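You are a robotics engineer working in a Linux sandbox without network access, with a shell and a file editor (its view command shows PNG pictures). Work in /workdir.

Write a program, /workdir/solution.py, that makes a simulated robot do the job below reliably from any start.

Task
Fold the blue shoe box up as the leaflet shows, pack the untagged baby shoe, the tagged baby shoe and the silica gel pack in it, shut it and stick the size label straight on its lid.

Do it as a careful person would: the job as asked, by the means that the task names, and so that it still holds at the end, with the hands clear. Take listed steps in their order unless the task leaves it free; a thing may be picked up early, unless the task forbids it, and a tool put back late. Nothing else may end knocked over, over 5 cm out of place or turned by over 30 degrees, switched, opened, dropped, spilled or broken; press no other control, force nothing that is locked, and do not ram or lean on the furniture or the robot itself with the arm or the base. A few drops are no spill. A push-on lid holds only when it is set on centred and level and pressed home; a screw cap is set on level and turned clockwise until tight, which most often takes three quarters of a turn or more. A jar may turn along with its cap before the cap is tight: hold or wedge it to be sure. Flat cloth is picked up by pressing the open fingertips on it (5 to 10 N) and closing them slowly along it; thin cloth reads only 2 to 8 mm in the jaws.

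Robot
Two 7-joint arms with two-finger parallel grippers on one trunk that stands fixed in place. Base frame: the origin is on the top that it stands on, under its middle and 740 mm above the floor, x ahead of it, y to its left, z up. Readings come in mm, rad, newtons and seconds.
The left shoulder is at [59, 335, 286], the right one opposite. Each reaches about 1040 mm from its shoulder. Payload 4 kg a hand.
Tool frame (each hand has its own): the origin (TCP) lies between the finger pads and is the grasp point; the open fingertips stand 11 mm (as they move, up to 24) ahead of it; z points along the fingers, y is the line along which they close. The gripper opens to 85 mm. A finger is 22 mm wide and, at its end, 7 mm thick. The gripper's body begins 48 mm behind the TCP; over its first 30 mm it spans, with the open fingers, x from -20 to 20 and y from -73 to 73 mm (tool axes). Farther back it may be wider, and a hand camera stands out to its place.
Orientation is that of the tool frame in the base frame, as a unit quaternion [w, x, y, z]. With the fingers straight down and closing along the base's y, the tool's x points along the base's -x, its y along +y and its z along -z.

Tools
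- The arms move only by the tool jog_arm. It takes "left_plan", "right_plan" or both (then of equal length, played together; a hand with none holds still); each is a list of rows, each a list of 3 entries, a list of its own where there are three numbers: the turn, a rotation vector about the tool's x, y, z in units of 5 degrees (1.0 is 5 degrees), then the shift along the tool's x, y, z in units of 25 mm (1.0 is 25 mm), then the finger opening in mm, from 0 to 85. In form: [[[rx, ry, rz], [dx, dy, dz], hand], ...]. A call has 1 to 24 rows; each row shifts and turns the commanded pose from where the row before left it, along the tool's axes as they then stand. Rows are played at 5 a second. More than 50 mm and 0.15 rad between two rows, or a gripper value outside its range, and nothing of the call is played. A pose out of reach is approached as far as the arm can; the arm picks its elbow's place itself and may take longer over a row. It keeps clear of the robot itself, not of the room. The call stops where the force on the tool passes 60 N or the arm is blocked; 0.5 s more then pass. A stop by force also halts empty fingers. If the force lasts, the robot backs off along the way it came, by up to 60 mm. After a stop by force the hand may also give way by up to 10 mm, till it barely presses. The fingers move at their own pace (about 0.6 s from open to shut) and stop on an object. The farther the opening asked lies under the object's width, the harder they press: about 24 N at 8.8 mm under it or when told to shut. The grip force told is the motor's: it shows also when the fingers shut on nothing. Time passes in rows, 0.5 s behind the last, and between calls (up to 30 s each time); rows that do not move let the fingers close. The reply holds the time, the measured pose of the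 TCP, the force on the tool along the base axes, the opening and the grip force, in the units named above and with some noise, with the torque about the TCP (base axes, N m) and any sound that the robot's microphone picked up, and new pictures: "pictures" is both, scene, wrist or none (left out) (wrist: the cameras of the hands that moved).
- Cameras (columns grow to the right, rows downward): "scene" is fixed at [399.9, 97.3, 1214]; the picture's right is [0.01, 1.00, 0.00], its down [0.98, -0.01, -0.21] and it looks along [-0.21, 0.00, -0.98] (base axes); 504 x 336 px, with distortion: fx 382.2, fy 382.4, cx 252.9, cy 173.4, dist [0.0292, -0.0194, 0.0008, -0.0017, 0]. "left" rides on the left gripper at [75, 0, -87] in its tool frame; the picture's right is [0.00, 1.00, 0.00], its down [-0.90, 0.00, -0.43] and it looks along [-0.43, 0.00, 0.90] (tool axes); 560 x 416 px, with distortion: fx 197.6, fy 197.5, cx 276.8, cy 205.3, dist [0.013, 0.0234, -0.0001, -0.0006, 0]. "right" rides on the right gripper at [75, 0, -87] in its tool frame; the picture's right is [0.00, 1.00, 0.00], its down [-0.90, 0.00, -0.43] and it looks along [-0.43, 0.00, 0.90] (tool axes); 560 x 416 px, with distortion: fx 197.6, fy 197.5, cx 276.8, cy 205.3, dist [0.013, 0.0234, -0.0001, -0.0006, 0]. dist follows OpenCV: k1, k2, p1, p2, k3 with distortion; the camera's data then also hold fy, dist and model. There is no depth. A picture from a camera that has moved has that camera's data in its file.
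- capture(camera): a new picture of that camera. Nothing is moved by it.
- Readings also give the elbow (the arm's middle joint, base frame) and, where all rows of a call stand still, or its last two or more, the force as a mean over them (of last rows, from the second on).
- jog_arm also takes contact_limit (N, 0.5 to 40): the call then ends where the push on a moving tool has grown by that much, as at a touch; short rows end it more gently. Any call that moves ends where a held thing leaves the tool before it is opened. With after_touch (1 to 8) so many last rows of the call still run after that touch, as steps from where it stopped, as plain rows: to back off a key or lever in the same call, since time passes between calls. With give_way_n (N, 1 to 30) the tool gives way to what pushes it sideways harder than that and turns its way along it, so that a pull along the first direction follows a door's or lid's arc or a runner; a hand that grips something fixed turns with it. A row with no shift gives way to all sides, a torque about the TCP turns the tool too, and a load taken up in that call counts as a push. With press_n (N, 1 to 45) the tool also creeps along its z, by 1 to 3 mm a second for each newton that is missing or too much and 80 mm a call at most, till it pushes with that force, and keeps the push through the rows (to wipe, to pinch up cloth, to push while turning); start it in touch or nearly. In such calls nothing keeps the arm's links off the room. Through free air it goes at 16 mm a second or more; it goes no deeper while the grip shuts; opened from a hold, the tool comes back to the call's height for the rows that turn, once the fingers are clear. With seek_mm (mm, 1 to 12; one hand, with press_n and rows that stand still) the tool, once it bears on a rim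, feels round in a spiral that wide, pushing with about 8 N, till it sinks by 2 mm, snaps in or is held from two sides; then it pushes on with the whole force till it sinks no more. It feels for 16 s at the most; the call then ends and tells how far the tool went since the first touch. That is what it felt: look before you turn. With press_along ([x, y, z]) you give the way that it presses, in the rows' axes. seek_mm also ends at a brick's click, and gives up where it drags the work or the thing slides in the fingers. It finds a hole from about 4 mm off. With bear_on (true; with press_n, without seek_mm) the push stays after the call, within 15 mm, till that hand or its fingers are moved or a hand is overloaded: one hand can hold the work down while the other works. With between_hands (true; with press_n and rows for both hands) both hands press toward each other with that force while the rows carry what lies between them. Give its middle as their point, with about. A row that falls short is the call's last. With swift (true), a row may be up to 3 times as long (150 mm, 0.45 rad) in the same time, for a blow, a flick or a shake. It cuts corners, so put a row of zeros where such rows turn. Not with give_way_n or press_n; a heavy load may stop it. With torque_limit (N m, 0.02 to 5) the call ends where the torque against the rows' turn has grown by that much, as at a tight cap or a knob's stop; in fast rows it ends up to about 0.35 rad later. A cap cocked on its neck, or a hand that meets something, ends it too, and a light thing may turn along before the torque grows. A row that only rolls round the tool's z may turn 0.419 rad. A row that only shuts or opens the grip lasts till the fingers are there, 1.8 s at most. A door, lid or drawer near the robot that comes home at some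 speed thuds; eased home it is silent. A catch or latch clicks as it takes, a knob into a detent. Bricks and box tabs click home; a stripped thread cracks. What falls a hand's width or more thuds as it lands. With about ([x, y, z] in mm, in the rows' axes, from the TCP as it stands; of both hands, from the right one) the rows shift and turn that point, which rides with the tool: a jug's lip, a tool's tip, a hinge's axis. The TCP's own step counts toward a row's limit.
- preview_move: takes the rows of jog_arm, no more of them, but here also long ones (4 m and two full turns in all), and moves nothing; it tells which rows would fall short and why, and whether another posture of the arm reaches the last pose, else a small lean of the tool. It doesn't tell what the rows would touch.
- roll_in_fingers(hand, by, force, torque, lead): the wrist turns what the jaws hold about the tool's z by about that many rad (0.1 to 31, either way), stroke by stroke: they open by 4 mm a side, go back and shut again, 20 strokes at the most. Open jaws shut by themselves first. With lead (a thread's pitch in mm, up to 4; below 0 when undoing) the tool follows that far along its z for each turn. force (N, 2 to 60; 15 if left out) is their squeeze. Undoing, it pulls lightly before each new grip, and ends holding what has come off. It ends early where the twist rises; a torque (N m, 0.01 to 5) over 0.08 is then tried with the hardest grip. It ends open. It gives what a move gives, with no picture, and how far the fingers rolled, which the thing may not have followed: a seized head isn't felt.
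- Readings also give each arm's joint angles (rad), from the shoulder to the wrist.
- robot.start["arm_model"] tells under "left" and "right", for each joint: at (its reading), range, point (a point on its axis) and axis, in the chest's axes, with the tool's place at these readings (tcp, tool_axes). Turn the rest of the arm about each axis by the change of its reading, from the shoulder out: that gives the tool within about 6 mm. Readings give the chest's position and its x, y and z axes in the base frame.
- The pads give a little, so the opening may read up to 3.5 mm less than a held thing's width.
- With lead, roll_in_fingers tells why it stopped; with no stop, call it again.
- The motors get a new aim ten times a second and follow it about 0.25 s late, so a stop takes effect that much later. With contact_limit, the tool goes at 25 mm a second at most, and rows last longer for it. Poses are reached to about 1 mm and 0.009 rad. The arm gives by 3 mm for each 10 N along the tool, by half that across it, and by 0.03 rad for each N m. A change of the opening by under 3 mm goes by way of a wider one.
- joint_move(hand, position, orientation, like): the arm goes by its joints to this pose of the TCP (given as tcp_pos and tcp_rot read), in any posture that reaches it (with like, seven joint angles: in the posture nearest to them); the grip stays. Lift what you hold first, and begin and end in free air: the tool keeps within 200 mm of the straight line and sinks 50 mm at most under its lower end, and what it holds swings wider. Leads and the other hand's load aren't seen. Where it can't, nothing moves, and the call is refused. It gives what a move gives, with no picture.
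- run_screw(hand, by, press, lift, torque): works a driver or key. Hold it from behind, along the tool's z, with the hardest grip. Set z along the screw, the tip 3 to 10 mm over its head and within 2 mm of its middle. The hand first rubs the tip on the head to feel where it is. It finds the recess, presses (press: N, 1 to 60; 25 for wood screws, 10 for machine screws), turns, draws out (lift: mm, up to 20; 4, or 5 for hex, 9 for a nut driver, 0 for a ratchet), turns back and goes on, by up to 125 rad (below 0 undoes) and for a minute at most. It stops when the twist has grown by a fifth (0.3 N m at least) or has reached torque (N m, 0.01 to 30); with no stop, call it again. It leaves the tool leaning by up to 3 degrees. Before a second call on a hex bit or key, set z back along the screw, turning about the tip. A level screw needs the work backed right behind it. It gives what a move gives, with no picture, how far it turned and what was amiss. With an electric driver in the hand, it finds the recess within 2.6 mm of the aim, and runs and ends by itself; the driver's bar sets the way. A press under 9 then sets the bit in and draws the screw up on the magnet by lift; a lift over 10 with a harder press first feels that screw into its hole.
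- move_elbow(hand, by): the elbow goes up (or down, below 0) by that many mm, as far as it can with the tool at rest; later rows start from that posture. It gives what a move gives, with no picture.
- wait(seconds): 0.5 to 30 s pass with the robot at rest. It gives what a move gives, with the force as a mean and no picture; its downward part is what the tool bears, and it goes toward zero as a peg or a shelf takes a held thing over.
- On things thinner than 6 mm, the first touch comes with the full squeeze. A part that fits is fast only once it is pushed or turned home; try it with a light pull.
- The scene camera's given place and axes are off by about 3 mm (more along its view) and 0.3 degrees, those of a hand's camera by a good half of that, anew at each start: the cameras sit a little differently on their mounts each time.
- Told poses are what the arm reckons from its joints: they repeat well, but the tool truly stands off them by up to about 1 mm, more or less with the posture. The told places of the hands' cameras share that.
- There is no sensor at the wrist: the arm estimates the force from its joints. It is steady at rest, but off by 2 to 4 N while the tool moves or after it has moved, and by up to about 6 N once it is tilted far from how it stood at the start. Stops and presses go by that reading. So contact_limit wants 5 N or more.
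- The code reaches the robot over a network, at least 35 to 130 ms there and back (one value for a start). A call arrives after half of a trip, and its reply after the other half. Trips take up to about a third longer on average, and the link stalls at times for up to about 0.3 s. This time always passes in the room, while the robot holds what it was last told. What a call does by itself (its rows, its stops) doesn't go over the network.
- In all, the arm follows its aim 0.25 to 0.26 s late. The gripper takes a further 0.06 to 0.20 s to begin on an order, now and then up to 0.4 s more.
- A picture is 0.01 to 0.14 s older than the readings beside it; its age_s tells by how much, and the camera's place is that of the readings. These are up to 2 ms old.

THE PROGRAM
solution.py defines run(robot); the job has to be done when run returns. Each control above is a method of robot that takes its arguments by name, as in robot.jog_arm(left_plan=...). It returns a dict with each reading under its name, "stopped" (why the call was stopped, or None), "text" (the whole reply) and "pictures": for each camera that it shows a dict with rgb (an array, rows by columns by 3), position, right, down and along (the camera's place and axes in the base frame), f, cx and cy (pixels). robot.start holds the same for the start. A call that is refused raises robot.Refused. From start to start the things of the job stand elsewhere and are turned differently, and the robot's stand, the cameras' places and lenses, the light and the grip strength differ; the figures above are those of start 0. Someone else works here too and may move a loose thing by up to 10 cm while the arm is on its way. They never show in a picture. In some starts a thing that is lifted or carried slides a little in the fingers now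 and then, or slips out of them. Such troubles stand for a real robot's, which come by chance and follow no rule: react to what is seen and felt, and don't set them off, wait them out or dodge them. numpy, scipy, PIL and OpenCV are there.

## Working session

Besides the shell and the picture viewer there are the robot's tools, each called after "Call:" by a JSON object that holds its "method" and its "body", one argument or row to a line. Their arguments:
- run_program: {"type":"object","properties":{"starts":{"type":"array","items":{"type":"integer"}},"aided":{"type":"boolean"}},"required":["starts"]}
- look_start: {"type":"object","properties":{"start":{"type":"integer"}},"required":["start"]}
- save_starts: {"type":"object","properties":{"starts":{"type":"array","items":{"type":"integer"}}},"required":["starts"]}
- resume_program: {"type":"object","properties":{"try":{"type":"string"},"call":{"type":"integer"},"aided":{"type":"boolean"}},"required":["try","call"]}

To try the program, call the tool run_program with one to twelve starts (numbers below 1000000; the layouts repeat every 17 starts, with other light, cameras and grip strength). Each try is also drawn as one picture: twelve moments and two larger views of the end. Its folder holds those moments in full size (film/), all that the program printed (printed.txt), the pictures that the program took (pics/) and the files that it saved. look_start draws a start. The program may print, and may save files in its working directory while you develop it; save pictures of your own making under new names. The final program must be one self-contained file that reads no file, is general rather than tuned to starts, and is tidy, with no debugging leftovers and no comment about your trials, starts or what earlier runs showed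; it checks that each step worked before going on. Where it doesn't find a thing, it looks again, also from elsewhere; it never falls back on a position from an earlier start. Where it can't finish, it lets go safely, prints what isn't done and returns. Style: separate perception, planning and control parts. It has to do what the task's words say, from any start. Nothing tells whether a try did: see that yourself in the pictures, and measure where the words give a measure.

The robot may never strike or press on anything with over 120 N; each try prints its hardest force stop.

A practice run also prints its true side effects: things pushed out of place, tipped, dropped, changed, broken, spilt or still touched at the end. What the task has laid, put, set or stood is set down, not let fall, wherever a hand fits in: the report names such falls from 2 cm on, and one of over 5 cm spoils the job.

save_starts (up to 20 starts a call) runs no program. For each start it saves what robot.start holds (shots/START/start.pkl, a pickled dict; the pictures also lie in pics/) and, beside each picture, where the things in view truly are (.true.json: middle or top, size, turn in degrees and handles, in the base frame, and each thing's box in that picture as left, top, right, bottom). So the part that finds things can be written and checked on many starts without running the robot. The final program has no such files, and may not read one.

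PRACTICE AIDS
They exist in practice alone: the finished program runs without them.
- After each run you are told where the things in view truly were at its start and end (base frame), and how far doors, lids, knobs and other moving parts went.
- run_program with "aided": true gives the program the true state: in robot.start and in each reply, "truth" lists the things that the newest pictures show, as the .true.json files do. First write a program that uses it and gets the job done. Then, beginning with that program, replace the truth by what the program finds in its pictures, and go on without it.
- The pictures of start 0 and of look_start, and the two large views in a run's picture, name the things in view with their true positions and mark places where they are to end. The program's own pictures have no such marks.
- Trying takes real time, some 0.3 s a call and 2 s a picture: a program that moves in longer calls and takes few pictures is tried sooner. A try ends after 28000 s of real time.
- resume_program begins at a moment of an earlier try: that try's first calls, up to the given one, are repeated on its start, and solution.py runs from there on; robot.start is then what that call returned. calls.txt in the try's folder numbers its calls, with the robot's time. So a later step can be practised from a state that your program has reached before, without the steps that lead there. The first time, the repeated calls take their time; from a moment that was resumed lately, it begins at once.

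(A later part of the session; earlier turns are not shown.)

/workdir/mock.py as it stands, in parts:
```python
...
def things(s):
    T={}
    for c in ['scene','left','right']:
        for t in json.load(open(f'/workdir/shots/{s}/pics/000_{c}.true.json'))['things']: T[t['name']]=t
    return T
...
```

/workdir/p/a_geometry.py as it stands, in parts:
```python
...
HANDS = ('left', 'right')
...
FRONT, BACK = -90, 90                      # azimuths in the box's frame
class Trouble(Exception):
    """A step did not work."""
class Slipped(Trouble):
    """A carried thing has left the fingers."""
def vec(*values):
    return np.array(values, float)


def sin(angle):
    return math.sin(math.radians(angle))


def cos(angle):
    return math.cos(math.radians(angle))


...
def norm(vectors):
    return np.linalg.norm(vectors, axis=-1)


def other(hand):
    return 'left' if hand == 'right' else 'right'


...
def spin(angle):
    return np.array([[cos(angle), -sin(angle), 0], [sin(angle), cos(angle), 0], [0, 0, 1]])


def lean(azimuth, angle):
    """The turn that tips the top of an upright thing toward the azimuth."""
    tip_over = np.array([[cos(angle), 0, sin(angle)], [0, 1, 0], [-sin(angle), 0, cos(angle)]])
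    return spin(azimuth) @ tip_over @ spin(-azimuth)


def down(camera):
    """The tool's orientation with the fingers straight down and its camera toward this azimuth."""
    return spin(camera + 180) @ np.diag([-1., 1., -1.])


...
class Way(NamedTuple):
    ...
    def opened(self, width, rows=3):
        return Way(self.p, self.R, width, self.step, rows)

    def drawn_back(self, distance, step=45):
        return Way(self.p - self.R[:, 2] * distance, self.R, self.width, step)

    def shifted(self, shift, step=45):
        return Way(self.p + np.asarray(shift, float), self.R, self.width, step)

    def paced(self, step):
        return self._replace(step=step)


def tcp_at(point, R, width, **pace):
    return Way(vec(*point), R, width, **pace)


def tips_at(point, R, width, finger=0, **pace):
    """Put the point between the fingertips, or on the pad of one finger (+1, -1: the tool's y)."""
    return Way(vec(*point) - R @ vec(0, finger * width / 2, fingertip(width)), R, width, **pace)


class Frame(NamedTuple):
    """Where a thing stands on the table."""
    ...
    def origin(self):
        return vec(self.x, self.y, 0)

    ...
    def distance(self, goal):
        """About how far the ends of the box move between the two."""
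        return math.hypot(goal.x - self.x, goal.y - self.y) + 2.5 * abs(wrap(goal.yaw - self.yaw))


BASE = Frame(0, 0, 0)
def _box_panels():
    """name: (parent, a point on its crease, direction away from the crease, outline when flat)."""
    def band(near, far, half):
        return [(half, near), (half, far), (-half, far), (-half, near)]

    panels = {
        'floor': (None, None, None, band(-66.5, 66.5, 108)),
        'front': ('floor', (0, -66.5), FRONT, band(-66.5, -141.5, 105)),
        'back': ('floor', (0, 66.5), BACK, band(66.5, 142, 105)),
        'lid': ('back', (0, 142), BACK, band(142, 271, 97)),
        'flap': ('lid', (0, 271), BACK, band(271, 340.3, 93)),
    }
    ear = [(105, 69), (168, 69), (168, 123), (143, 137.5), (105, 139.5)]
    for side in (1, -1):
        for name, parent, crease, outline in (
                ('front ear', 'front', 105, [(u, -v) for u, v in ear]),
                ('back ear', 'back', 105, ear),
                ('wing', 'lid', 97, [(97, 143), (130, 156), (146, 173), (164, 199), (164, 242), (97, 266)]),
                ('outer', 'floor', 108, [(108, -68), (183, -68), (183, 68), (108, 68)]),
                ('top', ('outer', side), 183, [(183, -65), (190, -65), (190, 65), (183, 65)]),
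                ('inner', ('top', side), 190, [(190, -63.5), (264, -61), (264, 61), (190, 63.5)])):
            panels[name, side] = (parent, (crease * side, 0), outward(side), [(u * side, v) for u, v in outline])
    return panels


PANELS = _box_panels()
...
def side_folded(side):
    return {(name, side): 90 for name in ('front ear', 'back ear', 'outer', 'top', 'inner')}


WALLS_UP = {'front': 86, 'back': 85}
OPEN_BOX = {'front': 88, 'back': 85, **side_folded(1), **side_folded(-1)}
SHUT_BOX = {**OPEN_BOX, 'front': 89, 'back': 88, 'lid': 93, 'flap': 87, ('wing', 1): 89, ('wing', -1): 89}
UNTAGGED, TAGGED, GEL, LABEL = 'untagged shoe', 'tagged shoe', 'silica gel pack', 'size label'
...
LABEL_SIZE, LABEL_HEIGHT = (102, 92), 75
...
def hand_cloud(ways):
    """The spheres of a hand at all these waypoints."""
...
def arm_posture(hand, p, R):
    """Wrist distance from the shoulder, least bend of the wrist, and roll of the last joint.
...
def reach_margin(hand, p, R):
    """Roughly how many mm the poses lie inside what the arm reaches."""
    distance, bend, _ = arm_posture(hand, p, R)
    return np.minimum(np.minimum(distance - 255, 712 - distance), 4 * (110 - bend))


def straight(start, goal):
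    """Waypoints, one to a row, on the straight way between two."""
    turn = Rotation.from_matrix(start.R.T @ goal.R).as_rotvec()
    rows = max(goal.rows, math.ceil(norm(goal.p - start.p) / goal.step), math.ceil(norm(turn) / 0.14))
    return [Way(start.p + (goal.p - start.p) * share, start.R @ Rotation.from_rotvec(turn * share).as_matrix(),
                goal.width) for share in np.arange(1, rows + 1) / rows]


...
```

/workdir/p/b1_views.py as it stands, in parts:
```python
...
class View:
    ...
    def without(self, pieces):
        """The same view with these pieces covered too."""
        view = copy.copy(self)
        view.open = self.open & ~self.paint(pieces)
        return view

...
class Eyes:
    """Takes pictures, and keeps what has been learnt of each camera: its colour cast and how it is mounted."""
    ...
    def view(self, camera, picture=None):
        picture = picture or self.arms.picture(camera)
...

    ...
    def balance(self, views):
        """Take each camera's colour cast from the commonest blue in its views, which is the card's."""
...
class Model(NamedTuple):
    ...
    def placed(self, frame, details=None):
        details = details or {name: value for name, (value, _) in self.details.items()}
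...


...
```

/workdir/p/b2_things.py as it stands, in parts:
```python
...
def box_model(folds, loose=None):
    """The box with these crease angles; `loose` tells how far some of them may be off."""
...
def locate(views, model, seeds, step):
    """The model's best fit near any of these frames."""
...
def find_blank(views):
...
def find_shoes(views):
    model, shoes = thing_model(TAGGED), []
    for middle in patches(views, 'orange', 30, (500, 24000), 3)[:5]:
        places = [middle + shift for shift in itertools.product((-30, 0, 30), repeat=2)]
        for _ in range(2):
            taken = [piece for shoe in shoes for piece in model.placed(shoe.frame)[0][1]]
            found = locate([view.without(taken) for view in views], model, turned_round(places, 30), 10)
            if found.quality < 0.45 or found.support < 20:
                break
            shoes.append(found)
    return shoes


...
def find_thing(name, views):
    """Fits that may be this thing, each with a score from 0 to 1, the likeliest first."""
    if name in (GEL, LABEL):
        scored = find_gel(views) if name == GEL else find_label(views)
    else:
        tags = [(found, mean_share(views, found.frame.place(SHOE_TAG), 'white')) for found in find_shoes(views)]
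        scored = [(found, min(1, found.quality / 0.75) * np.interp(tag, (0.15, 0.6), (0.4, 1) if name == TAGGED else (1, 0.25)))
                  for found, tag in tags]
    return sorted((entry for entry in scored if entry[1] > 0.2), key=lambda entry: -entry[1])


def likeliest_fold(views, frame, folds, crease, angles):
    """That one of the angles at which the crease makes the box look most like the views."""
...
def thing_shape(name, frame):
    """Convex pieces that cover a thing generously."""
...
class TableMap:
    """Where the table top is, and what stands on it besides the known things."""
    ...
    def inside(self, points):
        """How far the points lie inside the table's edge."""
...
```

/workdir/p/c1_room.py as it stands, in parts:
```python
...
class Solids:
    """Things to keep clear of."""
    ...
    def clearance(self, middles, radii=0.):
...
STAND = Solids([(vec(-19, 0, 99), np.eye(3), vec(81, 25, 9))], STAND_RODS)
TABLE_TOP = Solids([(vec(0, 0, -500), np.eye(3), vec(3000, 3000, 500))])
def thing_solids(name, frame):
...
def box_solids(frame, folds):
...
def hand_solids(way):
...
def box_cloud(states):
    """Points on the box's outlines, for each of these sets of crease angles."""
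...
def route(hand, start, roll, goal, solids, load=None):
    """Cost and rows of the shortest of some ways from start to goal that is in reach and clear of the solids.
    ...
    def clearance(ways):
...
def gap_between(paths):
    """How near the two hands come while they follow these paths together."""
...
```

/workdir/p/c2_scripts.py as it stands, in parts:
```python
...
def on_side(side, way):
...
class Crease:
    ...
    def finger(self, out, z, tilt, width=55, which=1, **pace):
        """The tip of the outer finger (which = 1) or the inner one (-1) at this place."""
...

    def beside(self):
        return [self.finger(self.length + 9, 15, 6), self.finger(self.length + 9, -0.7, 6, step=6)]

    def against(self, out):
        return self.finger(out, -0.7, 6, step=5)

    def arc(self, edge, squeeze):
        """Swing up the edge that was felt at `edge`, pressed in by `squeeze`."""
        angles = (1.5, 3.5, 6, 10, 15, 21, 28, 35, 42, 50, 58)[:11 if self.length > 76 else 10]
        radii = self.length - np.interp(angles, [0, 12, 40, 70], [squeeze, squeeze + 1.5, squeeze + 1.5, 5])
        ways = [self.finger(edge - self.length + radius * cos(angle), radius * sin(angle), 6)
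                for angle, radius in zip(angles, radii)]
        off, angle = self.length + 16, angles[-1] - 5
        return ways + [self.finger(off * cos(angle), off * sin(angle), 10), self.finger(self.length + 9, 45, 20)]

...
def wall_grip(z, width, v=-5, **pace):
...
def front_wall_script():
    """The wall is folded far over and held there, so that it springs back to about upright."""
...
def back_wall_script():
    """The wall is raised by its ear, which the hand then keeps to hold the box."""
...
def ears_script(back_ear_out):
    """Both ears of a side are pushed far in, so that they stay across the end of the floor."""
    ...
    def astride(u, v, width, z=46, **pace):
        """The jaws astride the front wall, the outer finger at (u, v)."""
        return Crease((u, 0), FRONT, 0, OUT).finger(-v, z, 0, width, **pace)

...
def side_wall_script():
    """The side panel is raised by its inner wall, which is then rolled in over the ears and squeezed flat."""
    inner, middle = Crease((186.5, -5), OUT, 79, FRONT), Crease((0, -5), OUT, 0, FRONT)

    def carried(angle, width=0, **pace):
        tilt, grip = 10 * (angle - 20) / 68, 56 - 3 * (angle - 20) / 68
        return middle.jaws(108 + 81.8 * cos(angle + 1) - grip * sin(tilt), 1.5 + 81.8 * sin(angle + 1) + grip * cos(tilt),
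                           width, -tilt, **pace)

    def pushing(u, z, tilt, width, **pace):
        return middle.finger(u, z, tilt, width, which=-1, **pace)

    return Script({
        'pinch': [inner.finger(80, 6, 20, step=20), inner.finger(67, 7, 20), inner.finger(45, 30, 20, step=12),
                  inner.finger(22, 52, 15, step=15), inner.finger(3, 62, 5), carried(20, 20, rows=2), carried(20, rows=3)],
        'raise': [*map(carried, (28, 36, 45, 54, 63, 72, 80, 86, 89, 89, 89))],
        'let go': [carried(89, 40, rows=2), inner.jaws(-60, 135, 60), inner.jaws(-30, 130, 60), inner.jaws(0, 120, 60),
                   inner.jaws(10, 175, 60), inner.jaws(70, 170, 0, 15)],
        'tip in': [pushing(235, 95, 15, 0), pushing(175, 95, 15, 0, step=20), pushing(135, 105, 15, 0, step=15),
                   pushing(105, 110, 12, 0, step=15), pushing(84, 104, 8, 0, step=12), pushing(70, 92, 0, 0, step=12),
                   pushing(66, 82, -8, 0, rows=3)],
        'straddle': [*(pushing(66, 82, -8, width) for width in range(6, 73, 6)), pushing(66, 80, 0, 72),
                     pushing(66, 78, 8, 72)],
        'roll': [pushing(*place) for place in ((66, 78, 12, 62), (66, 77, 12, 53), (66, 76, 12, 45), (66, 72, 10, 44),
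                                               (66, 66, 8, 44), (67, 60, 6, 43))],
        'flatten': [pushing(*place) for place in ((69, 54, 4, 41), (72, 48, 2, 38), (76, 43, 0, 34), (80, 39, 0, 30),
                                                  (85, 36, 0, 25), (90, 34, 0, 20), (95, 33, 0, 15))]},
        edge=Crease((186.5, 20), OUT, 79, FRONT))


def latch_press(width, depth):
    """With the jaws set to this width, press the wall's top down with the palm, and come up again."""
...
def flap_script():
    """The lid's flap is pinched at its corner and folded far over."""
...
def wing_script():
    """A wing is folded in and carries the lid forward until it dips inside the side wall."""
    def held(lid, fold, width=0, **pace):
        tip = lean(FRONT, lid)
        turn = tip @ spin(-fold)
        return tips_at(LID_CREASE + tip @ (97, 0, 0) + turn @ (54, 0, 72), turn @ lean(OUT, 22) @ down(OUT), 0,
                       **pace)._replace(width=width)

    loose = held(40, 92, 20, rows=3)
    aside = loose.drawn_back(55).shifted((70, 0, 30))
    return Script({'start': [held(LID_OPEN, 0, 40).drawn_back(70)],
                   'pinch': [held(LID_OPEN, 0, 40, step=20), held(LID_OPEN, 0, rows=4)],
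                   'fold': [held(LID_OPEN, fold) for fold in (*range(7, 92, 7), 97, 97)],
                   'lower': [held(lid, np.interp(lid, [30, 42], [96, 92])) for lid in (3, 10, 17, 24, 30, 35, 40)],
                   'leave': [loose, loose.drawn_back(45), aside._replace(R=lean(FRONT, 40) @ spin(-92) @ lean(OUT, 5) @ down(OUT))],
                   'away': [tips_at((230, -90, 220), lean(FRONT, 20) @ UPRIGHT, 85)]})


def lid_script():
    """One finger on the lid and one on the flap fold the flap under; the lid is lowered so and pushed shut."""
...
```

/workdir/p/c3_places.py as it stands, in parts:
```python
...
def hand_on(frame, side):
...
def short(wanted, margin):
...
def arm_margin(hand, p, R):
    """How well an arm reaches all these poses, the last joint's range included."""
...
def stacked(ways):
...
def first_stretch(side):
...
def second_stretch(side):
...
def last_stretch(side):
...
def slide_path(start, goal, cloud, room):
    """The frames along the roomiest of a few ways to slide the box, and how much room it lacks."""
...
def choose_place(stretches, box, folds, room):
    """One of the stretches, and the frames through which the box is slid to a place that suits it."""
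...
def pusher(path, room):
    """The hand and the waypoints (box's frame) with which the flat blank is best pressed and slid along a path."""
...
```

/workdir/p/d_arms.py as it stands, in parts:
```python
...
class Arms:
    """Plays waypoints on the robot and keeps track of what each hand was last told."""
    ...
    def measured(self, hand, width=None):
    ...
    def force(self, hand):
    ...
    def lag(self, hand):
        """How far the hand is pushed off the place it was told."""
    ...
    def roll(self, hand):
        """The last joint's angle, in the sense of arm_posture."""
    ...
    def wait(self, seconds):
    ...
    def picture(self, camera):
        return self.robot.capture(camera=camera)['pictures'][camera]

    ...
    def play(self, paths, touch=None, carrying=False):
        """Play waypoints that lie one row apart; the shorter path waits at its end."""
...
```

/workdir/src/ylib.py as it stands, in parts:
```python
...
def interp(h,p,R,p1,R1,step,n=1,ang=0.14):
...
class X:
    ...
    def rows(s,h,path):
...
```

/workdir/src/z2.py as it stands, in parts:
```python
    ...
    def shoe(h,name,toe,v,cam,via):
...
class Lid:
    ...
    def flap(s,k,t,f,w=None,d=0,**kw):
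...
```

```bash
cd /workdir; python3 - <<'E'
s=open('p/b2_things.py').read()
s=s.replace("if found.quality < 0.45 or found.support < 20:","if found.quality < 0.45 or found.support < 20 or any(norm(found.frame.origin - shoe.frame.origin) < 40 for shoe in shoes):")
s=s.replace("np.interp(tag, (0.15, 0.6),","np.interp(tag, (0.15, 0.75),")
open('p/b2_things.py','w').write(s)
E
cat > p/c4_handling.py <<'E'

# ======================================================================================
# Planning: looking, packing and labelling
# ======================================================================================

# x, y, z and camera azimuth of the left hand; the right hand's places are their mirror images
LOOKOUTS = ((300, 330, 420, 0), (330, 560, 330, 40), (550, 300, 350, 180), (120, 650, 330, -60), (420, 170, 330, 100))
PARKED = LOOKOUTS[1]


def lookout(hand, place):
    x, y, z, camera = place
    return on_hand(hand, tcp_at((x, y, z), down(camera), 85))


def on_hand(hand, way):
    """The left hand's waypoint, mirrored for the right hand."""
    return way if hand == 'left' else way._replace(p=way.p * (1, -1, 1), R=way.R * np.outer((1, -1, 1), (1, -1, 1)))


def awkwardness(hand, ways, solids, clear=12):
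    """A cost for waypoints near the limits of the arm or near solids."""
    return short(25, arm_margin(hand, *stacked(ways))) + 3 * short(clear, solids.clearance(*hand_cloud(ways)))


def viewpoint(point, distance, solids, now, rolls):
    """One of the hands in `now`, and a waypoint from which its camera sees the point at this distance."""
    choices = []
    for hand, camera, (azimuth, tilt) in itertools.product(
            now, range(0, 360, 45), [(0, 0), *itertools.product(range(0, 360, 45), (15, 30))]):
        way = tips_at(point, lean(azimuth, tilt) @ down(camera), 85).drawn_back(distance)
        effort = norm(way.p - now[hand].p) / 42 + abs(arm_posture(hand, way.p, way.R)[2] - rolls[hand]) / 8
        choices.append((tilt + effort + awkwardness(hand, [way], solids, 30), hand, way))
    return min(choices, key=lambda choice: choice[0])[1:]


class Grasp(NamedTuple):
    """How a hand takes a thing (its own frame) and where it puts it down (the box's frame)."""
    cost: float
    hand: str
    open: Way
    shut: Way
    loose: Way
    slot: Frame

    def above(self):
        return self.open.drawn_back(110)

    def take(self):
        return [self.open.drawn_back(45), self.open.paced(10), self.shut._replace(rows=4)]

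    def over_slot(self, height, **pace):
        """The shut hand in the box's frame, with the thing this high over the table."""
        return self.slot.way(self.shut.shifted((0, 0, height), **pace))

    def leave(self, level):
        loose = self.slot.way(self.loose.shifted((0, 0, level)))
        return [loose._replace(rows=3), loose.drawn_back(45, step=15), loose.drawn_back(45).shifted((0, 0, 80))]


def grasp_choices(name, toes, row):
    """Effort, waypoints (open, shut, loose) and slot of each grasp, for shoes whose toes point to side `toes`.

    A shoe is pinched by that side of its collar which will face the middle of the box, and lies in
    the front or the back row (-1, +1). The gel pack lies ahead of the toes.
    """
    for tilt in (0, 15, -15, 30, -30):
        if name == GEL:
            for camera, turn in itertools.product(range(0, 360, 90), (0, 180)):
                R, width = lean(camera, tilt) @ down(camera), 40 if camera % 180 else 30
                slot = Frame(toes * (69 if width == 40 else 72), -2, turn - camera)
                if tilt * cos(turn) * toes <= 0:
                    yield (abs(tilt) + 8 * (width == 30),
                           [tips_at((0, 0, 9 + 6 * sin(abs(tilt))), R, width + play) for play in (22, -6, 8)], slot)
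        else:
            for camera in (FRONT, BACK):
                z = 36 if tilt else 32
                point, R = (16 * toes * row, -29.5 - (52 - z) * sin(tilt) / cos(tilt), z), lean(BACK, tilt) @ down(camera)
                yield abs(tilt), [tips_at(point, R, width) for width in (22, 0, 18)], Frame(-22 * toes, 27.2 * row, -90 * toes)


def choose_grasp(name, frame, toes, row, box, around):
    """The handiest grasp of a thing that stands at `frame` amid the solids `around`."""
    walls, choices = box_solids(box, OPEN_BOX) + STAND, []
    for hand, (effort, ways, slot) in itertools.product(HANDS, grasp_choices(name, toes, row)):
        grasp = Grasp(effort, hand, *ways, slot)
        at_thing = [frame.way(way) for way in (grasp.above(), *grasp.take())]
        at_box = [box.way(way) for way in (grasp.over_slot(105), *grasp.leave(4))]
        choices.append(grasp._replace(cost=effort + awkwardness(hand, at_thing, around) + awkwardness(hand, at_box, walls, 0)))
    return min(choices, key=lambda grasp: grasp.cost)


def choose_packing(things, box, around):
    """The side that the toes point to, and each thing's row."""
    def cost(choice):
        return sum(choose_grasp(name, things[name], choice[0], row, box, around(name)).cost for name, row in choice[1].items())

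    return min(((toes, {UNTAGGED: row, TAGGED: -row, GEL: 0}) for toes in (1, -1) for row in (1, -1)), key=cost)


def load_spheres(name, shut):
    """Spheres round a thing that is held by the waypoint `shut`, in the tool's frame."""
    middles, radius = (vec((0, 0, 12)), 24) if name == GEL else (vec(*((0, y, 30) for y in (-40, 0, 40))), 31)
    return (middles - shut.p) @ shut.R, np.full(len(middles), radius)


def carry(hand, start, roll, goal, box, solids, load):
    """Rows that carry a thing low to the box, round its standing lid if need be."""
    choices = [route(hand, start, roll, goal, solids, load)]
    for side in (1, -1):
        gate = goal._replace(p=box.place((250 * side, -15, goal.p[2])))
        cost, path = route(hand, start, roll, gate, solids, load)
        choices.append((cost + 6 + short(10, reach_margin(hand, gate.p, gate.R)), path + straight(gate, goal.paced(35))))
    return min(choices, key=lambda choice: choice[0])[1]


LID_TOP = 76.5
LABEL_GRIP = 13                             # the label is held this far inside its free edge


class Labelling(NamedTuple):
    """Which hand carries the label, how it holds it, and where the label goes in the box's frame."""
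    hand: str
    camera: int
    skew: int
    tilt: int
    place: Frame

    def upper_finger(self, out, z, width=0, **pace):
        """The upper fingertip this far outside the label's free edge, in the label's frame."""
        R = spin(self.skew) @ lean(FRONT, self.tilt) @ down(self.camera)
        return tips_at((0, -LABEL_SIZE[1] / 2 - out, z), R, width, 1 if R[2, 1] > 0 else -1, **pace)

    def above(self):
        return self.upper_finger(30, 150, 24)

    def take(self):
        return [self.upper_finger(20, 85, 24), self.upper_finger(2 - LABEL_GRIP, 82, 24, step=10),
                *(self.upper_finger(2 - LABEL_GRIP, 82, width) for width in (18, 12, 6, 0, 0, 0))]

    def peeled(self, z):
        return self.upper_finger(-LABEL_GRIP - 4 - min(12, (z - 92) * 0.6), z, step=4)

    def over_lid(self, height):
        return self.upper_finger(-LABEL_GRIP, LID_TOP + height)

    def lay(self):
        """The label is swung down about its far edge."""
        length = LABEL_SIZE[1] - LABEL_GRIP
        return [self.upper_finger(length * cos(angle) - LABEL_SIZE[1], LID_TOP + length * sin(angle), step=4)
                for angle in (44, 36, 26, 14, 8)]

    def leave(self):
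        return [self.upper_finger(-LABEL_GRIP, LID_TOP + 11, 6, rows=3),
                *(self.upper_finger(out, LID_TOP + 11, 6, step=2) for out in (-3, 8, 20)),
                self.upper_finger(60, LID_TOP + 60, 8, step=15)]

    def finger_on(self, x, y, height, side, **pace):
        """The other hand's shut fingers over a point of the label; the hand comes from this side of it."""
        azimuth = 90 - 60 * side
        return tips_at((x, y, LID_TOP + height), lean(azimuth, 25) @ down(azimuth + 180), 0, **pace)


def choose_labelling(label, box, around):
    choices = []
    for hand, camera, skew, tilt, turn in itertools.product(HANDS, (0, 180), (0, 15, -15, 30, -30), (55, 45), (0, 180)):
        plan = Labelling(hand, camera, skew, tilt, Frame(20, 0, turn))
        at_feeder = [label.way(way) for way in (plan.above(), *plan.take()[:2], plan.peeled(150))]
        at_lid = [box.frame(plan.place).way(way) for way in (plan.over_lid(100), *plan.lay(), plan.leave()[-1])]
        choices.append((abs(skew) + 55 - tilt + turn / 12 + awkwardness(hand, at_feeder + at_lid, around), plan))
    return min(choices, key=lambda choice: choice[0])[1]
E
cat > p/d2_cell.py <<'E'


SURE = 0.85                                 # the score from which a close view is believed
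CREASE_PLAY = {name: 5 if 'ear' in name[0] else 3 for name in PANELS if name != 'floor'}


class Cell:
    """The robot at its table: what it knows of the things there, how it finds them and how it gets about."""

    def __init__(self, robot):
        self.arms = Arms(robot)
        self.eyes = Eyes(self.arms)
        self.box, self.folds = None, {}
        self.things = {}                    # the frames of those that are still on the table
        self.table = None

    def room(self, but=None):
        return sum((thing_solids(name, frame) for name, frame in self.things.items() if name != but), Solids(clutter=self.table))

    def around(self, but=None):
        """Everything that stands on the table."""
        return self.room(but) + STAND + (box_solids(self.box, self.folds) if self.box else Solids())

    def path_to(self, hand, goal, *avoided):
        solids = sum(map(hand_solids, avoided), self.around() + TABLE_TOP)
        return route(hand, self.arms.told[hand], self.arms.roll(hand), goal, solids)[1]

    def travel(self, goals):
        """Take the hands through free air to these waypoints, together where they cannot meet."""
        told = self.arms.told
        if len(goals) == 2:
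            paths = {hand: self.path_to(hand, goal) for hand, goal in goals.items()}
            if gap_between(list(paths.values())) > min(40, gap_between([[way] for way in goals.values()]) - 2):
                self.arms.play(paths)
                return
        for hand in sorted(goals, key=lambda hand: -gap_between([[goals[hand]], [told[other(hand)]]])):
            self.arms.play({hand: self.path_to(hand, goals[hand], told[other(hand)])})

    def travel_alone(self, hand, goal):
        """Take one hand there, and the other one out of its way."""
        self.travel({hand: goal, other(hand): lookout(other(hand), PARKED)})

    def view_from(self, place):
        self.travel({hand: lookout(hand, place) for hand in HANDS})
        return self.eyes.views((*HANDS, 'scene'))

    def close_view(self, point, distance=130):
        hand, way = viewpoint(point, distance, self.around(), self.arms.told, {hand: self.arms.roll(hand) for hand in HANDS})
        self.travel_alone(hand, way)
        return self.eyes.view(hand)

    def view_box(self):
        """Bring both hands to where they see the box from its two ends."""
        goals = {}
        for side in (1, -1):
            hand = hand_on(self.box, side)
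            goals.update([viewpoint(self.box.place((160 * side, -30, 0)), 230, self.around(), {hand: self.arms.told[hand]},
                                    {hand: self.arms.roll(hand)})])
        self.travel(goals)

    def hide_box(self, views):
        pieces = box_model(self.folds).placed(self.box)[0][1]
        return [view.without(pieces) for view in views]

    def survey(self, first_pictures):
        """Find the blank, the things and the table, and calibrate the hands' cameras on the blank."""
        views = [self.eyes.view(camera, picture) for camera, picture in first_pictures.items()]
        for count, place in enumerate(LOOKOUTS):
            views += self.view_from(place)
            self.eyes.balance(views)
            blank = find_blank(views) if count else None
            if blank:
                break
        else:
            raise Trouble('the flat box was not found')
        self.box = blank.frame
        self.table = TableMap(self.hide_box(views), [])
        self.view_box()
        views += self.eyes.views(HANDS)
        self.eyes.balance(views)
        self.box = fit(views, box_model({}), self.box, calibrate=HANDS).frame
        views = self.hide_box(views)
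        for name in (UNTAGGED, TAGGED, GEL, LABEL):
            self.search(name, views)
        self.table = TableMap(views, [piece for name, frame in self.things.items() for piece in thing_shape(name, frame)])

    def recognise(self, name, views, near):
        """Note the thing's frame if the views surely show it near this point."""
        for found, score in find_thing(name, self.hide_box(views)):
            if score > SURE and norm(found.frame.origin[:2] - near[:2]) < 130:
                self.things[name] = found.frame
                return True
        return False

    def search(self, name, views=()):
        """Look closely where the thing was last seen or where the views suggest it, then from elsewhere."""
        views, places = list(views), [self.things[name].origin] if name in self.things else []
        for place in (*LOOKOUTS, None):
            places += [found.frame.origin for found, _ in (find_thing(name, views)[:2] if views else ())]
            for point in places:
                close = self.close_view(point + (0, 0, LABEL_HEIGHT if name == LABEL else 25))
                if self.recognise(name, [close], point):
                    return
                views += self.hide_box([close])
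            if place is not None:
                views, places = views[-9:] + self.hide_box(self.view_from(place)), []
        raise Trouble(f'the {name} was not found')

    def look_at_box(self, doubts={}, cameras=HANDS):
        """Measure the box's frame and its creases anew; `doubts` lists the angles that some creases may have."""
        hidden = [piece for name, frame in self.things.items() for piece in thing_shape(name, frame)]
        views = [view.without(hidden) for view in self.eyes.views(cameras)]
        for crease, angles in doubts.items():
            self.folds[crease] = likeliest_fold(views, self.box, self.folds, crease, angles)
        model = box_model(self.folds, CREASE_PLAY)
        found = fit(views, model, self.box, slack=8)
        if found.quality < 0.5:
            views.append(self.eyes.view('scene').without(hidden))
            seeds = [self.box.frame(Frame(*shift)) for shift in itertools.product((-70, 0, 70), (-70, 0, 70), (-15, 0, 15))]
            found = max(found, locate(views, model, seeds, 24), key=lambda each: each.support)
        if found.quality < 0.3:
            raise Trouble('the box was lost from sight')
        self.box = found.frame
        self.folds.update({crease: found.details[crease] for crease in doubts})
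        return found.details

    def let_go(self, hands=HANDS):
        """Open the fingers a little and take the hands back along them."""
        for hand in hands:
            way = self.arms.measured(hand, min(85., self.arms.width(hand) + 18))
            if way.p[2] < 280:
                back = way.drawn_back(60, step=15)
                try:
                    self.arms.move(BASE, {hand: [way.opened(way.width), back, back.shifted((0, 0, 60), step=20)]}, touch=20)
                except Trouble:
                    continue
E
git mv p/d_arms.py p/d1_arms.py 2>/dev/null || mv p/d_arms.py p/d1_arms.py
cat > p/e1_folding.py <<'E'


class Crew:
    """The two hands at a script: the one on the given side of the box works, the other one holds."""

    def __init__(self, cell, side, script):
        self.cell, self.arms, self.side, self.script = cell, cell.arms, side, script
        self.worker, self.holder = hand_on(cell.box, side), hand_on(cell.box, -side)

    def approach(self, work=None, hold=None):
        """Travel to these waypoints."""
        self.cell.travel({hand: self.cell.box.way(on_side(self.side, way))
                          for hand, way in ((self.worker, work), (self.holder, hold)) if way is not None})

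    def move(self, ways, hand=None, **how):
        return self.arms.move(self.cell.box, {hand or self.worker: [on_side(self.side, way) for way in ways]}, **how)

    def work(self, *names, **how):
        return self.move([way for name in names for way in self.script.work[name]], **how)

    def hold(self, *names):
        self.move([way for name in names for way in self.script.hold[name]], self.holder)

    def expect_card(self, what, hand=None, limits=(1.8, 4.5)):
        if not limits[0] < self.arms.width(hand or self.worker) < limits[1]:
            raise Trouble(f'{what} is not between the fingers')

    def lift_edge(self):
        """Feel for the panel's free edge, press against it and swing it up."""
        edge, box = self.script.edge, self.cell.box
        out = spin(box.yaw) @ (edge.out * (self.side, 1, 1))
        spot = box.place((edge.point + edge.out * edge.length) * (self.side, 1, 1))
        level = -4 if self.cell.table.inside(spot) < -30 else -0.7
        for squeeze in (5.2, 6.8, 8.4):
            told = edge.length - 7
            self.move(edge.beside(level) + [edge.against(told, level)])
            for _ in range(4):
                felt = told + self.arms.lag(self.worker) @ out
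                if felt - told > squeeze - 0.8:
                    break
                told = felt - squeeze - 0.5
                self.move([edge.against(told, level)])
            arc = edge.arc(felt, felt - told, level)
            self.move(arc[:6])
            if norm(self.arms.lag(self.worker)) > 2.5:
                self.move(arc[6:])
                return
            self.move([edge.finger(edge.length + 9, 25, 6)])
        raise Trouble('the edge of a panel could not be lifted')
E
python3 - <<'E'
s=open('/workdir/p/c2_scripts.py').read()
s=s.replace('''    def beside(self):
        return [self.finger(self.length + 9, 15, 6), self.finger(self.length + 9, -0.7, 6, step=6)]

    def against(self, out):
        return self.finger(out, -0.7, 6, step=5)

    def arc(self, edge, squeeze):''','''    def beside(self, level=0):
        return [self.finger(self.length + 9, 15, 6), self.finger(self.length + 9, level, 6, step=6)]

    def against(self, out, level):
        return self.finger(out, level, 6, step=5)

    def arc(self, edge, squeeze, level=0):''')
s=s.replace("radius * cos(angle), radius * sin(angle), 6)\n                for angle, radius","radius * cos(angle), radius * sin(angle) + level + 0.7, 6)\n                for angle, radius")
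open('/workdir/p/c2_scripts.py','w').write(s)
E
mv p/e1_folding.py p/d3_crew.py
cat > p/e_job.py <<'E'


# ======================================================================================
# The job
# ======================================================================================

def with_retries(step, cell, *arguments, free=HANDS, tries=3):
    """Do a step; when it goes wrong, take the free hands back and begin it again."""
    for left in reversed(range(tries)):
        try:
            return step(cell, *arguments)
        except Trouble:
            if not left:
                raise
            cell.let_go(free)


def expect_fold(angles, crease, least, what):
    if angles[crease] < least:
        raise Trouble(f'{what} did not stay folded')


def place_blank(cell):
    """Slide the flat blank to where both arms can fold it. Tells which side is to be folded first."""
    stretch, path = choose_place([first_stretch(side) for side in (1, -1)], cell.box, {}, cell.room())
    for _ in range(4):
        if not path or cell.box.distance(path[-1]) < 12:
            return stretch.side
        goal = path[-1]
        hand, press = pusher([cell.box] + path, cell.room())
        cell.travel_alone(hand, cell.box.way(press['start'][0]))
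        before = cell.box
        cell.look_at_box(cameras=[hand])
        if before.distance(cell.box) < 25:
            cell.arms.move(cell.box, {hand: press['press']})
            cell.arms.move(BASE, {hand: [frame.way(press['press'][-1]) for frame in path]})
            cell.box = goal
            cell.arms.move(goal, {hand: press['leave']})
            cell.view_box()
            cell.look_at_box()
        path = slide_path(cell.box, goal, box_cloud([{}]), cell.room())[1]
    raise Trouble('the flat box could not be slid into reach')


def fold_front_wall(cell, side):
    crew = Crew(cell, side, front_wall_script())
    crew.approach(crew.script.edge.above(), crew.script.hold['start'][0])
    angles = cell.look_at_box({'front': range(0, 91, 10)})
    crew.hold('press')
    if angles['front'] < 15:
        crew.lift_edge()
    cell.look_at_box({'front': range(0, 91, 10)})
    crew.work('fold')
    cell.arms.wait(12)
    crew.work('leave')
    crew.hold('leave')
    expect_fold(cell.look_at_box({'front': range(30, 111, 10)}), 'front', 72, 'the front wall')


def fold_back_wall(cell, side):
    """Raise the back wall by its ear on this side, and keep hold of the ear."""
    crew, ear = Crew(cell, side, back_wall_script()), ('back ear', side)
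    crew.approach(crew.script.edge.above(), crew.script.hold['start'][0])
    angles = cell.look_at_box({ear: range(0, 61, 10)})
    crew.hold('press')
    if angles[ear] < 15:
        crew.lift_edge()
    crew.work('pinch')
    crew.expect_card("the back wall's ear")
    crew.work('raise')
    crew.expect_card("the back wall's ear")
    crew.work('bear')
    crew.hold('leave')
    cell.folds.update({'back': 88, ear: 55})


def fold_ears(cell, side):
    front, back = ('front ear', side), ('back ear', side)
    crew = Crew(cell, side, ears_script(back_ear_out=cell.folds.get(back, 0) < 40))
    crew.approach(crew.script.work['start'][0])
    cell.look_at_box()
    crew.work('back')
    cell.folds[back] = 85
    cell.look_at_box({back: range(0, 121, 10)})
    crew.work('front')
    cell.folds[front] = 55
    cell.look_at_box({front: range(0, 91, 10)})
    crew.work('squeeze', 'leave')
    cell.folds[front] = 80
    crew.approach(side_wall_script().edge.above())
    angles = cell.look_at_box({front: range(0, 121, 10), back: range(0, 121, 10)})
    for ear in (front, back):
        expect_fold(angles, ear, 50, 'an ear')


def raise_side_wall(cell, side):
    crew, outer, inner = Crew(cell, side, side_wall_script()), ('outer', side), ('inner', side)
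    crew.approach(crew.script.edge.above())
    crew.lift_edge()
    crew.work('pinch')
    crew.expect_card('the side panel')
    crew.work('raise', 'let go')
    cell.folds.update({outer: 50, ('top', side): 30, inner: 30})
    expect_fold(cell.look_at_box({outer: range(0, 91, 10), inner: range(0, 91, 10)}), outer, 25, 'the side panel')


def latch_side_wall(cell, side):
    """Roll the inner wall in over the ears and press the wall down until its tabs click into the floor."""
    crew, arms = Crew(cell, side, side_wall_script()), cell.arms
    clicks = arms.clicks
    for runs in (('tip in', 'straddle', 'roll'), ('flatten',)):
        crew.work(*runs)
        if norm(arms.force(crew.worker)) > 28:
            raise Trouble('the inner wall jammed')
    crew.move(latch_press(13.5, 16))
    for width in (9, 8.2, 9.7, 8.6, 10.3, 7.6) * 2:
        if arms.clicks > clicks:
            crew.move(latch_press(10.5, 11))
            cell.folds.update(side_folded(side))
            return
        crew.move(latch_press(width, 11))
    raise Trouble('the tabs of a side wall did not click home')


def fold_side(cell, side):
    worker = [hand_on(cell.box, side)]
    for step in (fold_ears, raise_side_wall):
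        with_retries(step, cell, side, free=worker)
    latch_side_wall(cell, side)


def slide_box(cell, side, stretches):
    """Slide the box by the finished wall that the hand on this side holds. Tells the stretch chosen."""
    stretch, path = choose_place(stretches, cell.box, cell.folds, cell.room())
    if path:
        hand, held = hand_on(cell.box, side), on_side(side, wall_grip(58, 0, 0))
        cell.travel({other(hand): lookout(other(hand), PARKED)})
        cell.arms.move(BASE, {hand: [frame.way(held) for frame in path]})
        cell.box = path[-1]
    return stretch


def change_hold(cell, side):
    """The hand that folded this side takes the wall, and the other hand lets go of its ear."""
    crew, ear = Crew(cell, -side, back_wall_script()), ('back ear', -side)
    wall_hand = Crew(cell, side, None)
    wall_hand.move([wall_grip(40, 14, rows=2), wall_grip(58, 14, 0, rows=2), wall_grip(58, 0, 0, rows=3)])
    wall_hand.expect_card('the side wall', limits=(7.5, 12))
    crew.work('leave')
    cell.folds.update({**WALLS_UP, ear: 55})
    cell.look_at_box({ear: range(20, 91, 10)})
    slide_box(cell, side, [second_stretch(-side)])
    wall_hand.move([wall_grip(55, 0, 0, rows=2)])


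def finish_folding(cell, side):
    """The hands let go of the box after the one on this side has slid it. Tells which side shuts the lid."""
    cell.folds.update(OPEN_BOX)
    crew = Crew(cell, side, None)
    Crew(cell, -side, None).move([wall_grip(36, 14, rows=2), wall_grip(60, 14, rows=2), wall_grip(60, 30, rows=2), wall_grip(140, 30)])
    crew.move([wall_grip(58, 0, 0, rows=2)])
    cell.look_at_box()
    stretch = slide_box(cell, side, [last_stretch(each) for each in (1, -1)])
    crew.move([wall_grip(58, 30, 0, rows=3), wall_grip(140, 30, 0)])
    cell.view_box()
    cell.look_at_box()
    return stretch.side


def pack(cell, name, toes, row):
    arms = cell.arms
    for _ in range(4):
        before = cell.things[name]
        grasp = choose_grasp(name, before, toes, row, cell.box, cell.around(name))
        cell.travel_alone(grasp.hand, before.way(grasp.above()._replace(width=85)))
        if not cell.recognise(name, [cell.eyes.view(grasp.hand)], before.origin):
            cell.search(name)
        if before.distance(cell.things[name]) < 20:
            break
    else:
        raise Trouble(f'the {name} did not keep still')
    hand, frame = grasp.hand, cell.things[name]
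    arms.move(frame, {hand: [grasp.above()._replace(rows=2), *grasp.take(), grasp.shut.shifted((0, 0, 30), step=15)]}, carrying=True)
    expect_held(arms, name, grasp)
    solids = cell.around(name) + TABLE_TOP + hand_solids(arms.told[other(hand)])
    arms.play({hand: carry(hand, arms.told[hand], arms.roll(hand), cell.box.way(grasp.over_slot(105)), cell.box, solids,
                           load_spheres(name, grasp.shut))}, carrying=True)
    expect_held(arms, name, grasp)
    cell.look_at_box(cameras=[hand])
    arms.move(cell.box, {hand: [grasp.over_slot(88, step=15)]}, carrying=True)
    arms.move(cell.box, {hand: [grasp.over_slot(4, step=12)]}, touch=10, carrying=True)
    level = arms.measured(hand).p[2] - grasp.shut.p[2]
    arms.move(cell.box, {hand: grasp.leave(level)})
    del cell.things[name]


def expect_held(arms, name, grasp):
    width = arms.width(grasp.hand)
    if not (grasp.shut.width + 2 < width < grasp.shut.width + 10 if name == GEL else 4 < width < 14):
        raise Slipped(f'the {name} is not in the fingers')


def fold_flap(cell, side):
    crew = Crew(cell, side, flap_script())
    crew.approach(crew.script.work['start'][0], crew.script.hold['start'][0])
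    cell.look_at_box()
    crew.hold('pinch')
    crew.work('pinch')
    crew.expect_card("the lid's flap")
    crew.work('fold', 'leave')
    crew.hold('leave')
    cell.folds['flap'] = 55


def shut_lid(cell, side):
    """Both hands fold the wings and lower the lid; the hand on this side then tucks in the flap."""
    arms, script = cell.arms, wing_script()
    wings = [Crew(cell, each, script) for each in (side, -side)]

    def both(*names):
        arms.move(cell.box, {crew.worker: [on_side(crew.side, way) for name in names for way in script.work[name]] for crew in wings})

    cell.travel({crew.worker: cell.box.way(on_side(crew.side, script.work['start'][0])) for crew in wings})
    cell.look_at_box({'flap': range(0, 91, 10)})
    both('pinch')
    for crew in wings:
        crew.expect_card('a wing of the lid')
    both('fold', 'lower')
    wings[0].work('leave')
    lid = Crew(cell, side, lid_script())
    lid.work('start', 'take')
    wings[1].work('leave', 'away')
    lid.work('fold', 'lower', 'push', 'leave')
    cell.folds.update(SHUT_BOX)
    cell.look_at_box()
    lid.work('press')
    cell.view_box()
    expect_fold(cell.look_at_box({'lid': range(40, 96, 5)}), 'lid', 87, 'the lid')


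def peel_label(cell):
    """Take the label by its free edge and pull it off the feeder, gently enough to leave the feeder standing."""
    arms = cell.arms
    for _ in range(4):
        before = cell.things[LABEL]
        plan = choose_labelling(before, cell.box, cell.around(LABEL))
        cell.travel_alone(plan.hand, before.way(plan.above()._replace(width=85)))
        if not cell.recognise(LABEL, [cell.eyes.view(plan.hand)], before.origin):
            cell.search(LABEL)
        if before.distance(cell.things[LABEL]) < 20:
            break
    else:
        raise Trouble('the label feeder did not keep still')
    hand, frame = plan.hand, cell.things[LABEL]
    arms.move(frame, {hand: [plan.above()._replace(rows=3), *plan.take()]})
    z = 92
    arms.move(frame, {hand: [plan.peeled(z)]})
    for _ in range(90):
        arms.wait(1)
        pull = -arms.force(hand)[2]
        if pull < 6.5:
            z += min(6, (8 - pull) / 2)
            arms.move(frame, {hand: [plan.peeled(z)]})
        if z > 150:
            arms.move(frame, {hand: [plan.upper_finger(-20, 175)]})
            return plan
    raise Trouble('the label did not come off the feeder')


def stick_label(cell, plan):
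    arms, hand, presser = cell.arms, plan.hand, other(plan.hand)
    side = 1 if hand_on(cell.box.frame(plan.place), 1) == presser else -1
    cell.travel({presser: cell.box.frame(plan.place).way(plan.finger_on(90 * side, 40, 120, side)._replace(width=85))})
    cell.look_at_box(cameras=[presser])
    frame = cell.box.frame(plan.place)
    cell.travel({hand: frame.way(plan.over_lid(110))})
    cell.eyes.views(HANDS)
    arms.move(frame, {hand: [plan.over_lid(82), *plan.lay()]})
    arms.move(frame, {presser: [plan.finger_on(40 * side, 40, 90, side, rows=3), plan.finger_on(10 * side, 25, 17, side),
                                plan.finger_on(10 * side, 25, -3, side, step=6)]})
    arms.move(frame, {hand: plan.leave()})
    arms.move(frame, {presser: [plan.finger_on(10 * side, 25, 8, side, step=6)]})
    cell.travel({hand: lookout(hand, PARKED)})
    dabs = [plan.finger_on(x, y, height, side, **pace) for row, y in enumerate((36, 12, -12, -36))
            for x in (39, 13, -13, -39)[::(-1) ** row]
            for height, pace in ((8, {}), (-3.5, {'step': 6}), (-3.5, {}), (8, {'step': 6}))]
    arms.move(frame, {presser: dabs + [plan.finger_on(0, 0, 100, side)]})
    cell.view_box()
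    cell.look_at_box()


class Job:
    """The steps in their order."""

    def __init__(self, robot):
        self.robot, self.cell = robot, Cell(robot)
        self.side = self.lid_side = self.toes = self.rows = None

    def steps(self):
        return [('find the things', self.find), ('put the blank in reach', self.place),
                ('fold up the front and back walls', self.long_walls), ('fold the first side wall', self.first_side),
                ('fold the second side wall', self.second_side), ('set the box ready for packing', self.make_ready),
                *((f'pack the {name}', lambda name=name: self.pack(name)) for name in (UNTAGGED, TAGGED, GEL)),
                ('shut the box', self.shut), ('stick the label on', self.label)]

    def find(self):
        self.cell.survey(self.robot.start['pictures'])

    def place(self):
        self.side = with_retries(place_blank, self.cell)

    def long_walls(self):
        with_retries(fold_front_wall, self.cell, self.side)
        with_retries(fold_back_wall, self.cell, -self.side)

    def first_side(self):
        fold_side(self.cell, self.side)

    def second_side(self):
        change_hold(self.cell, self.side)
        fold_side(self.cell, -self.side)

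    def make_ready(self):
        self.lid_side = finish_folding(self.cell, self.side)
        self.toes, self.rows = choose_packing(self.cell.things, self.cell.box, self.cell.around)

    def pack(self, name):
        with_retries(pack, self.cell, name, self.toes, self.rows[name], tries=5)

    def shut(self):
        with_retries(fold_flap, self.cell, -self.lid_side)
        shut_lid(self.cell, self.lid_side)

    def label(self):
        stick_label(self.cell, with_retries(peel_label, self.cell))
        self.cell.travel({hand: lookout(hand, PARKED) for hand in HANDS})


def run(robot):
    job = Job(robot)
    steps = job.steps()
    for number, (_, step) in enumerate(steps):
        try:
            step()
        except (Trouble, robot.Refused) as trouble:
            job.cell.let_go()
            print(f'Stopped: {trouble}. Not done: {"; ".join(name for name, _ in steps[number:])}.')
            return
    print('The box is folded, packed, shut and labelled.')
E
cat runs/055_start0/calls.txt | head -12; ls runs/055_start0 runs/055_start0/pics | head -50
```

```text
1 5.4 s jog_arm
2 5.5 s capture
3 5.5 s capture
4 8.5 s jog_arm
5 8.6 s capture
6 8.7 s capture
7 12.9 s jog_arm
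8 16.4 s jog_arm
9 16.4 s capture
10 18.9 s jog_arm
11 18.9 s capture
12 21.7 s jog_arm
runs/055_start0:
calls.txt
film
film.png
log.txt
pics
printed.txt
solution.py
truth.json

runs/055_start0/pics:
000_left.json
000_left.png
000_right.json
000_right.png
000_scene.json
000_scene.png
003_left.json
003_left.png
004_right.json
004_right.png
006_left.json
006_left.png
007_right.json
007_right.png
011_right.json
011_right.png
014_right.json
014_right.png
016_right.json
016_right.png
020_left.json
020_left.png
```

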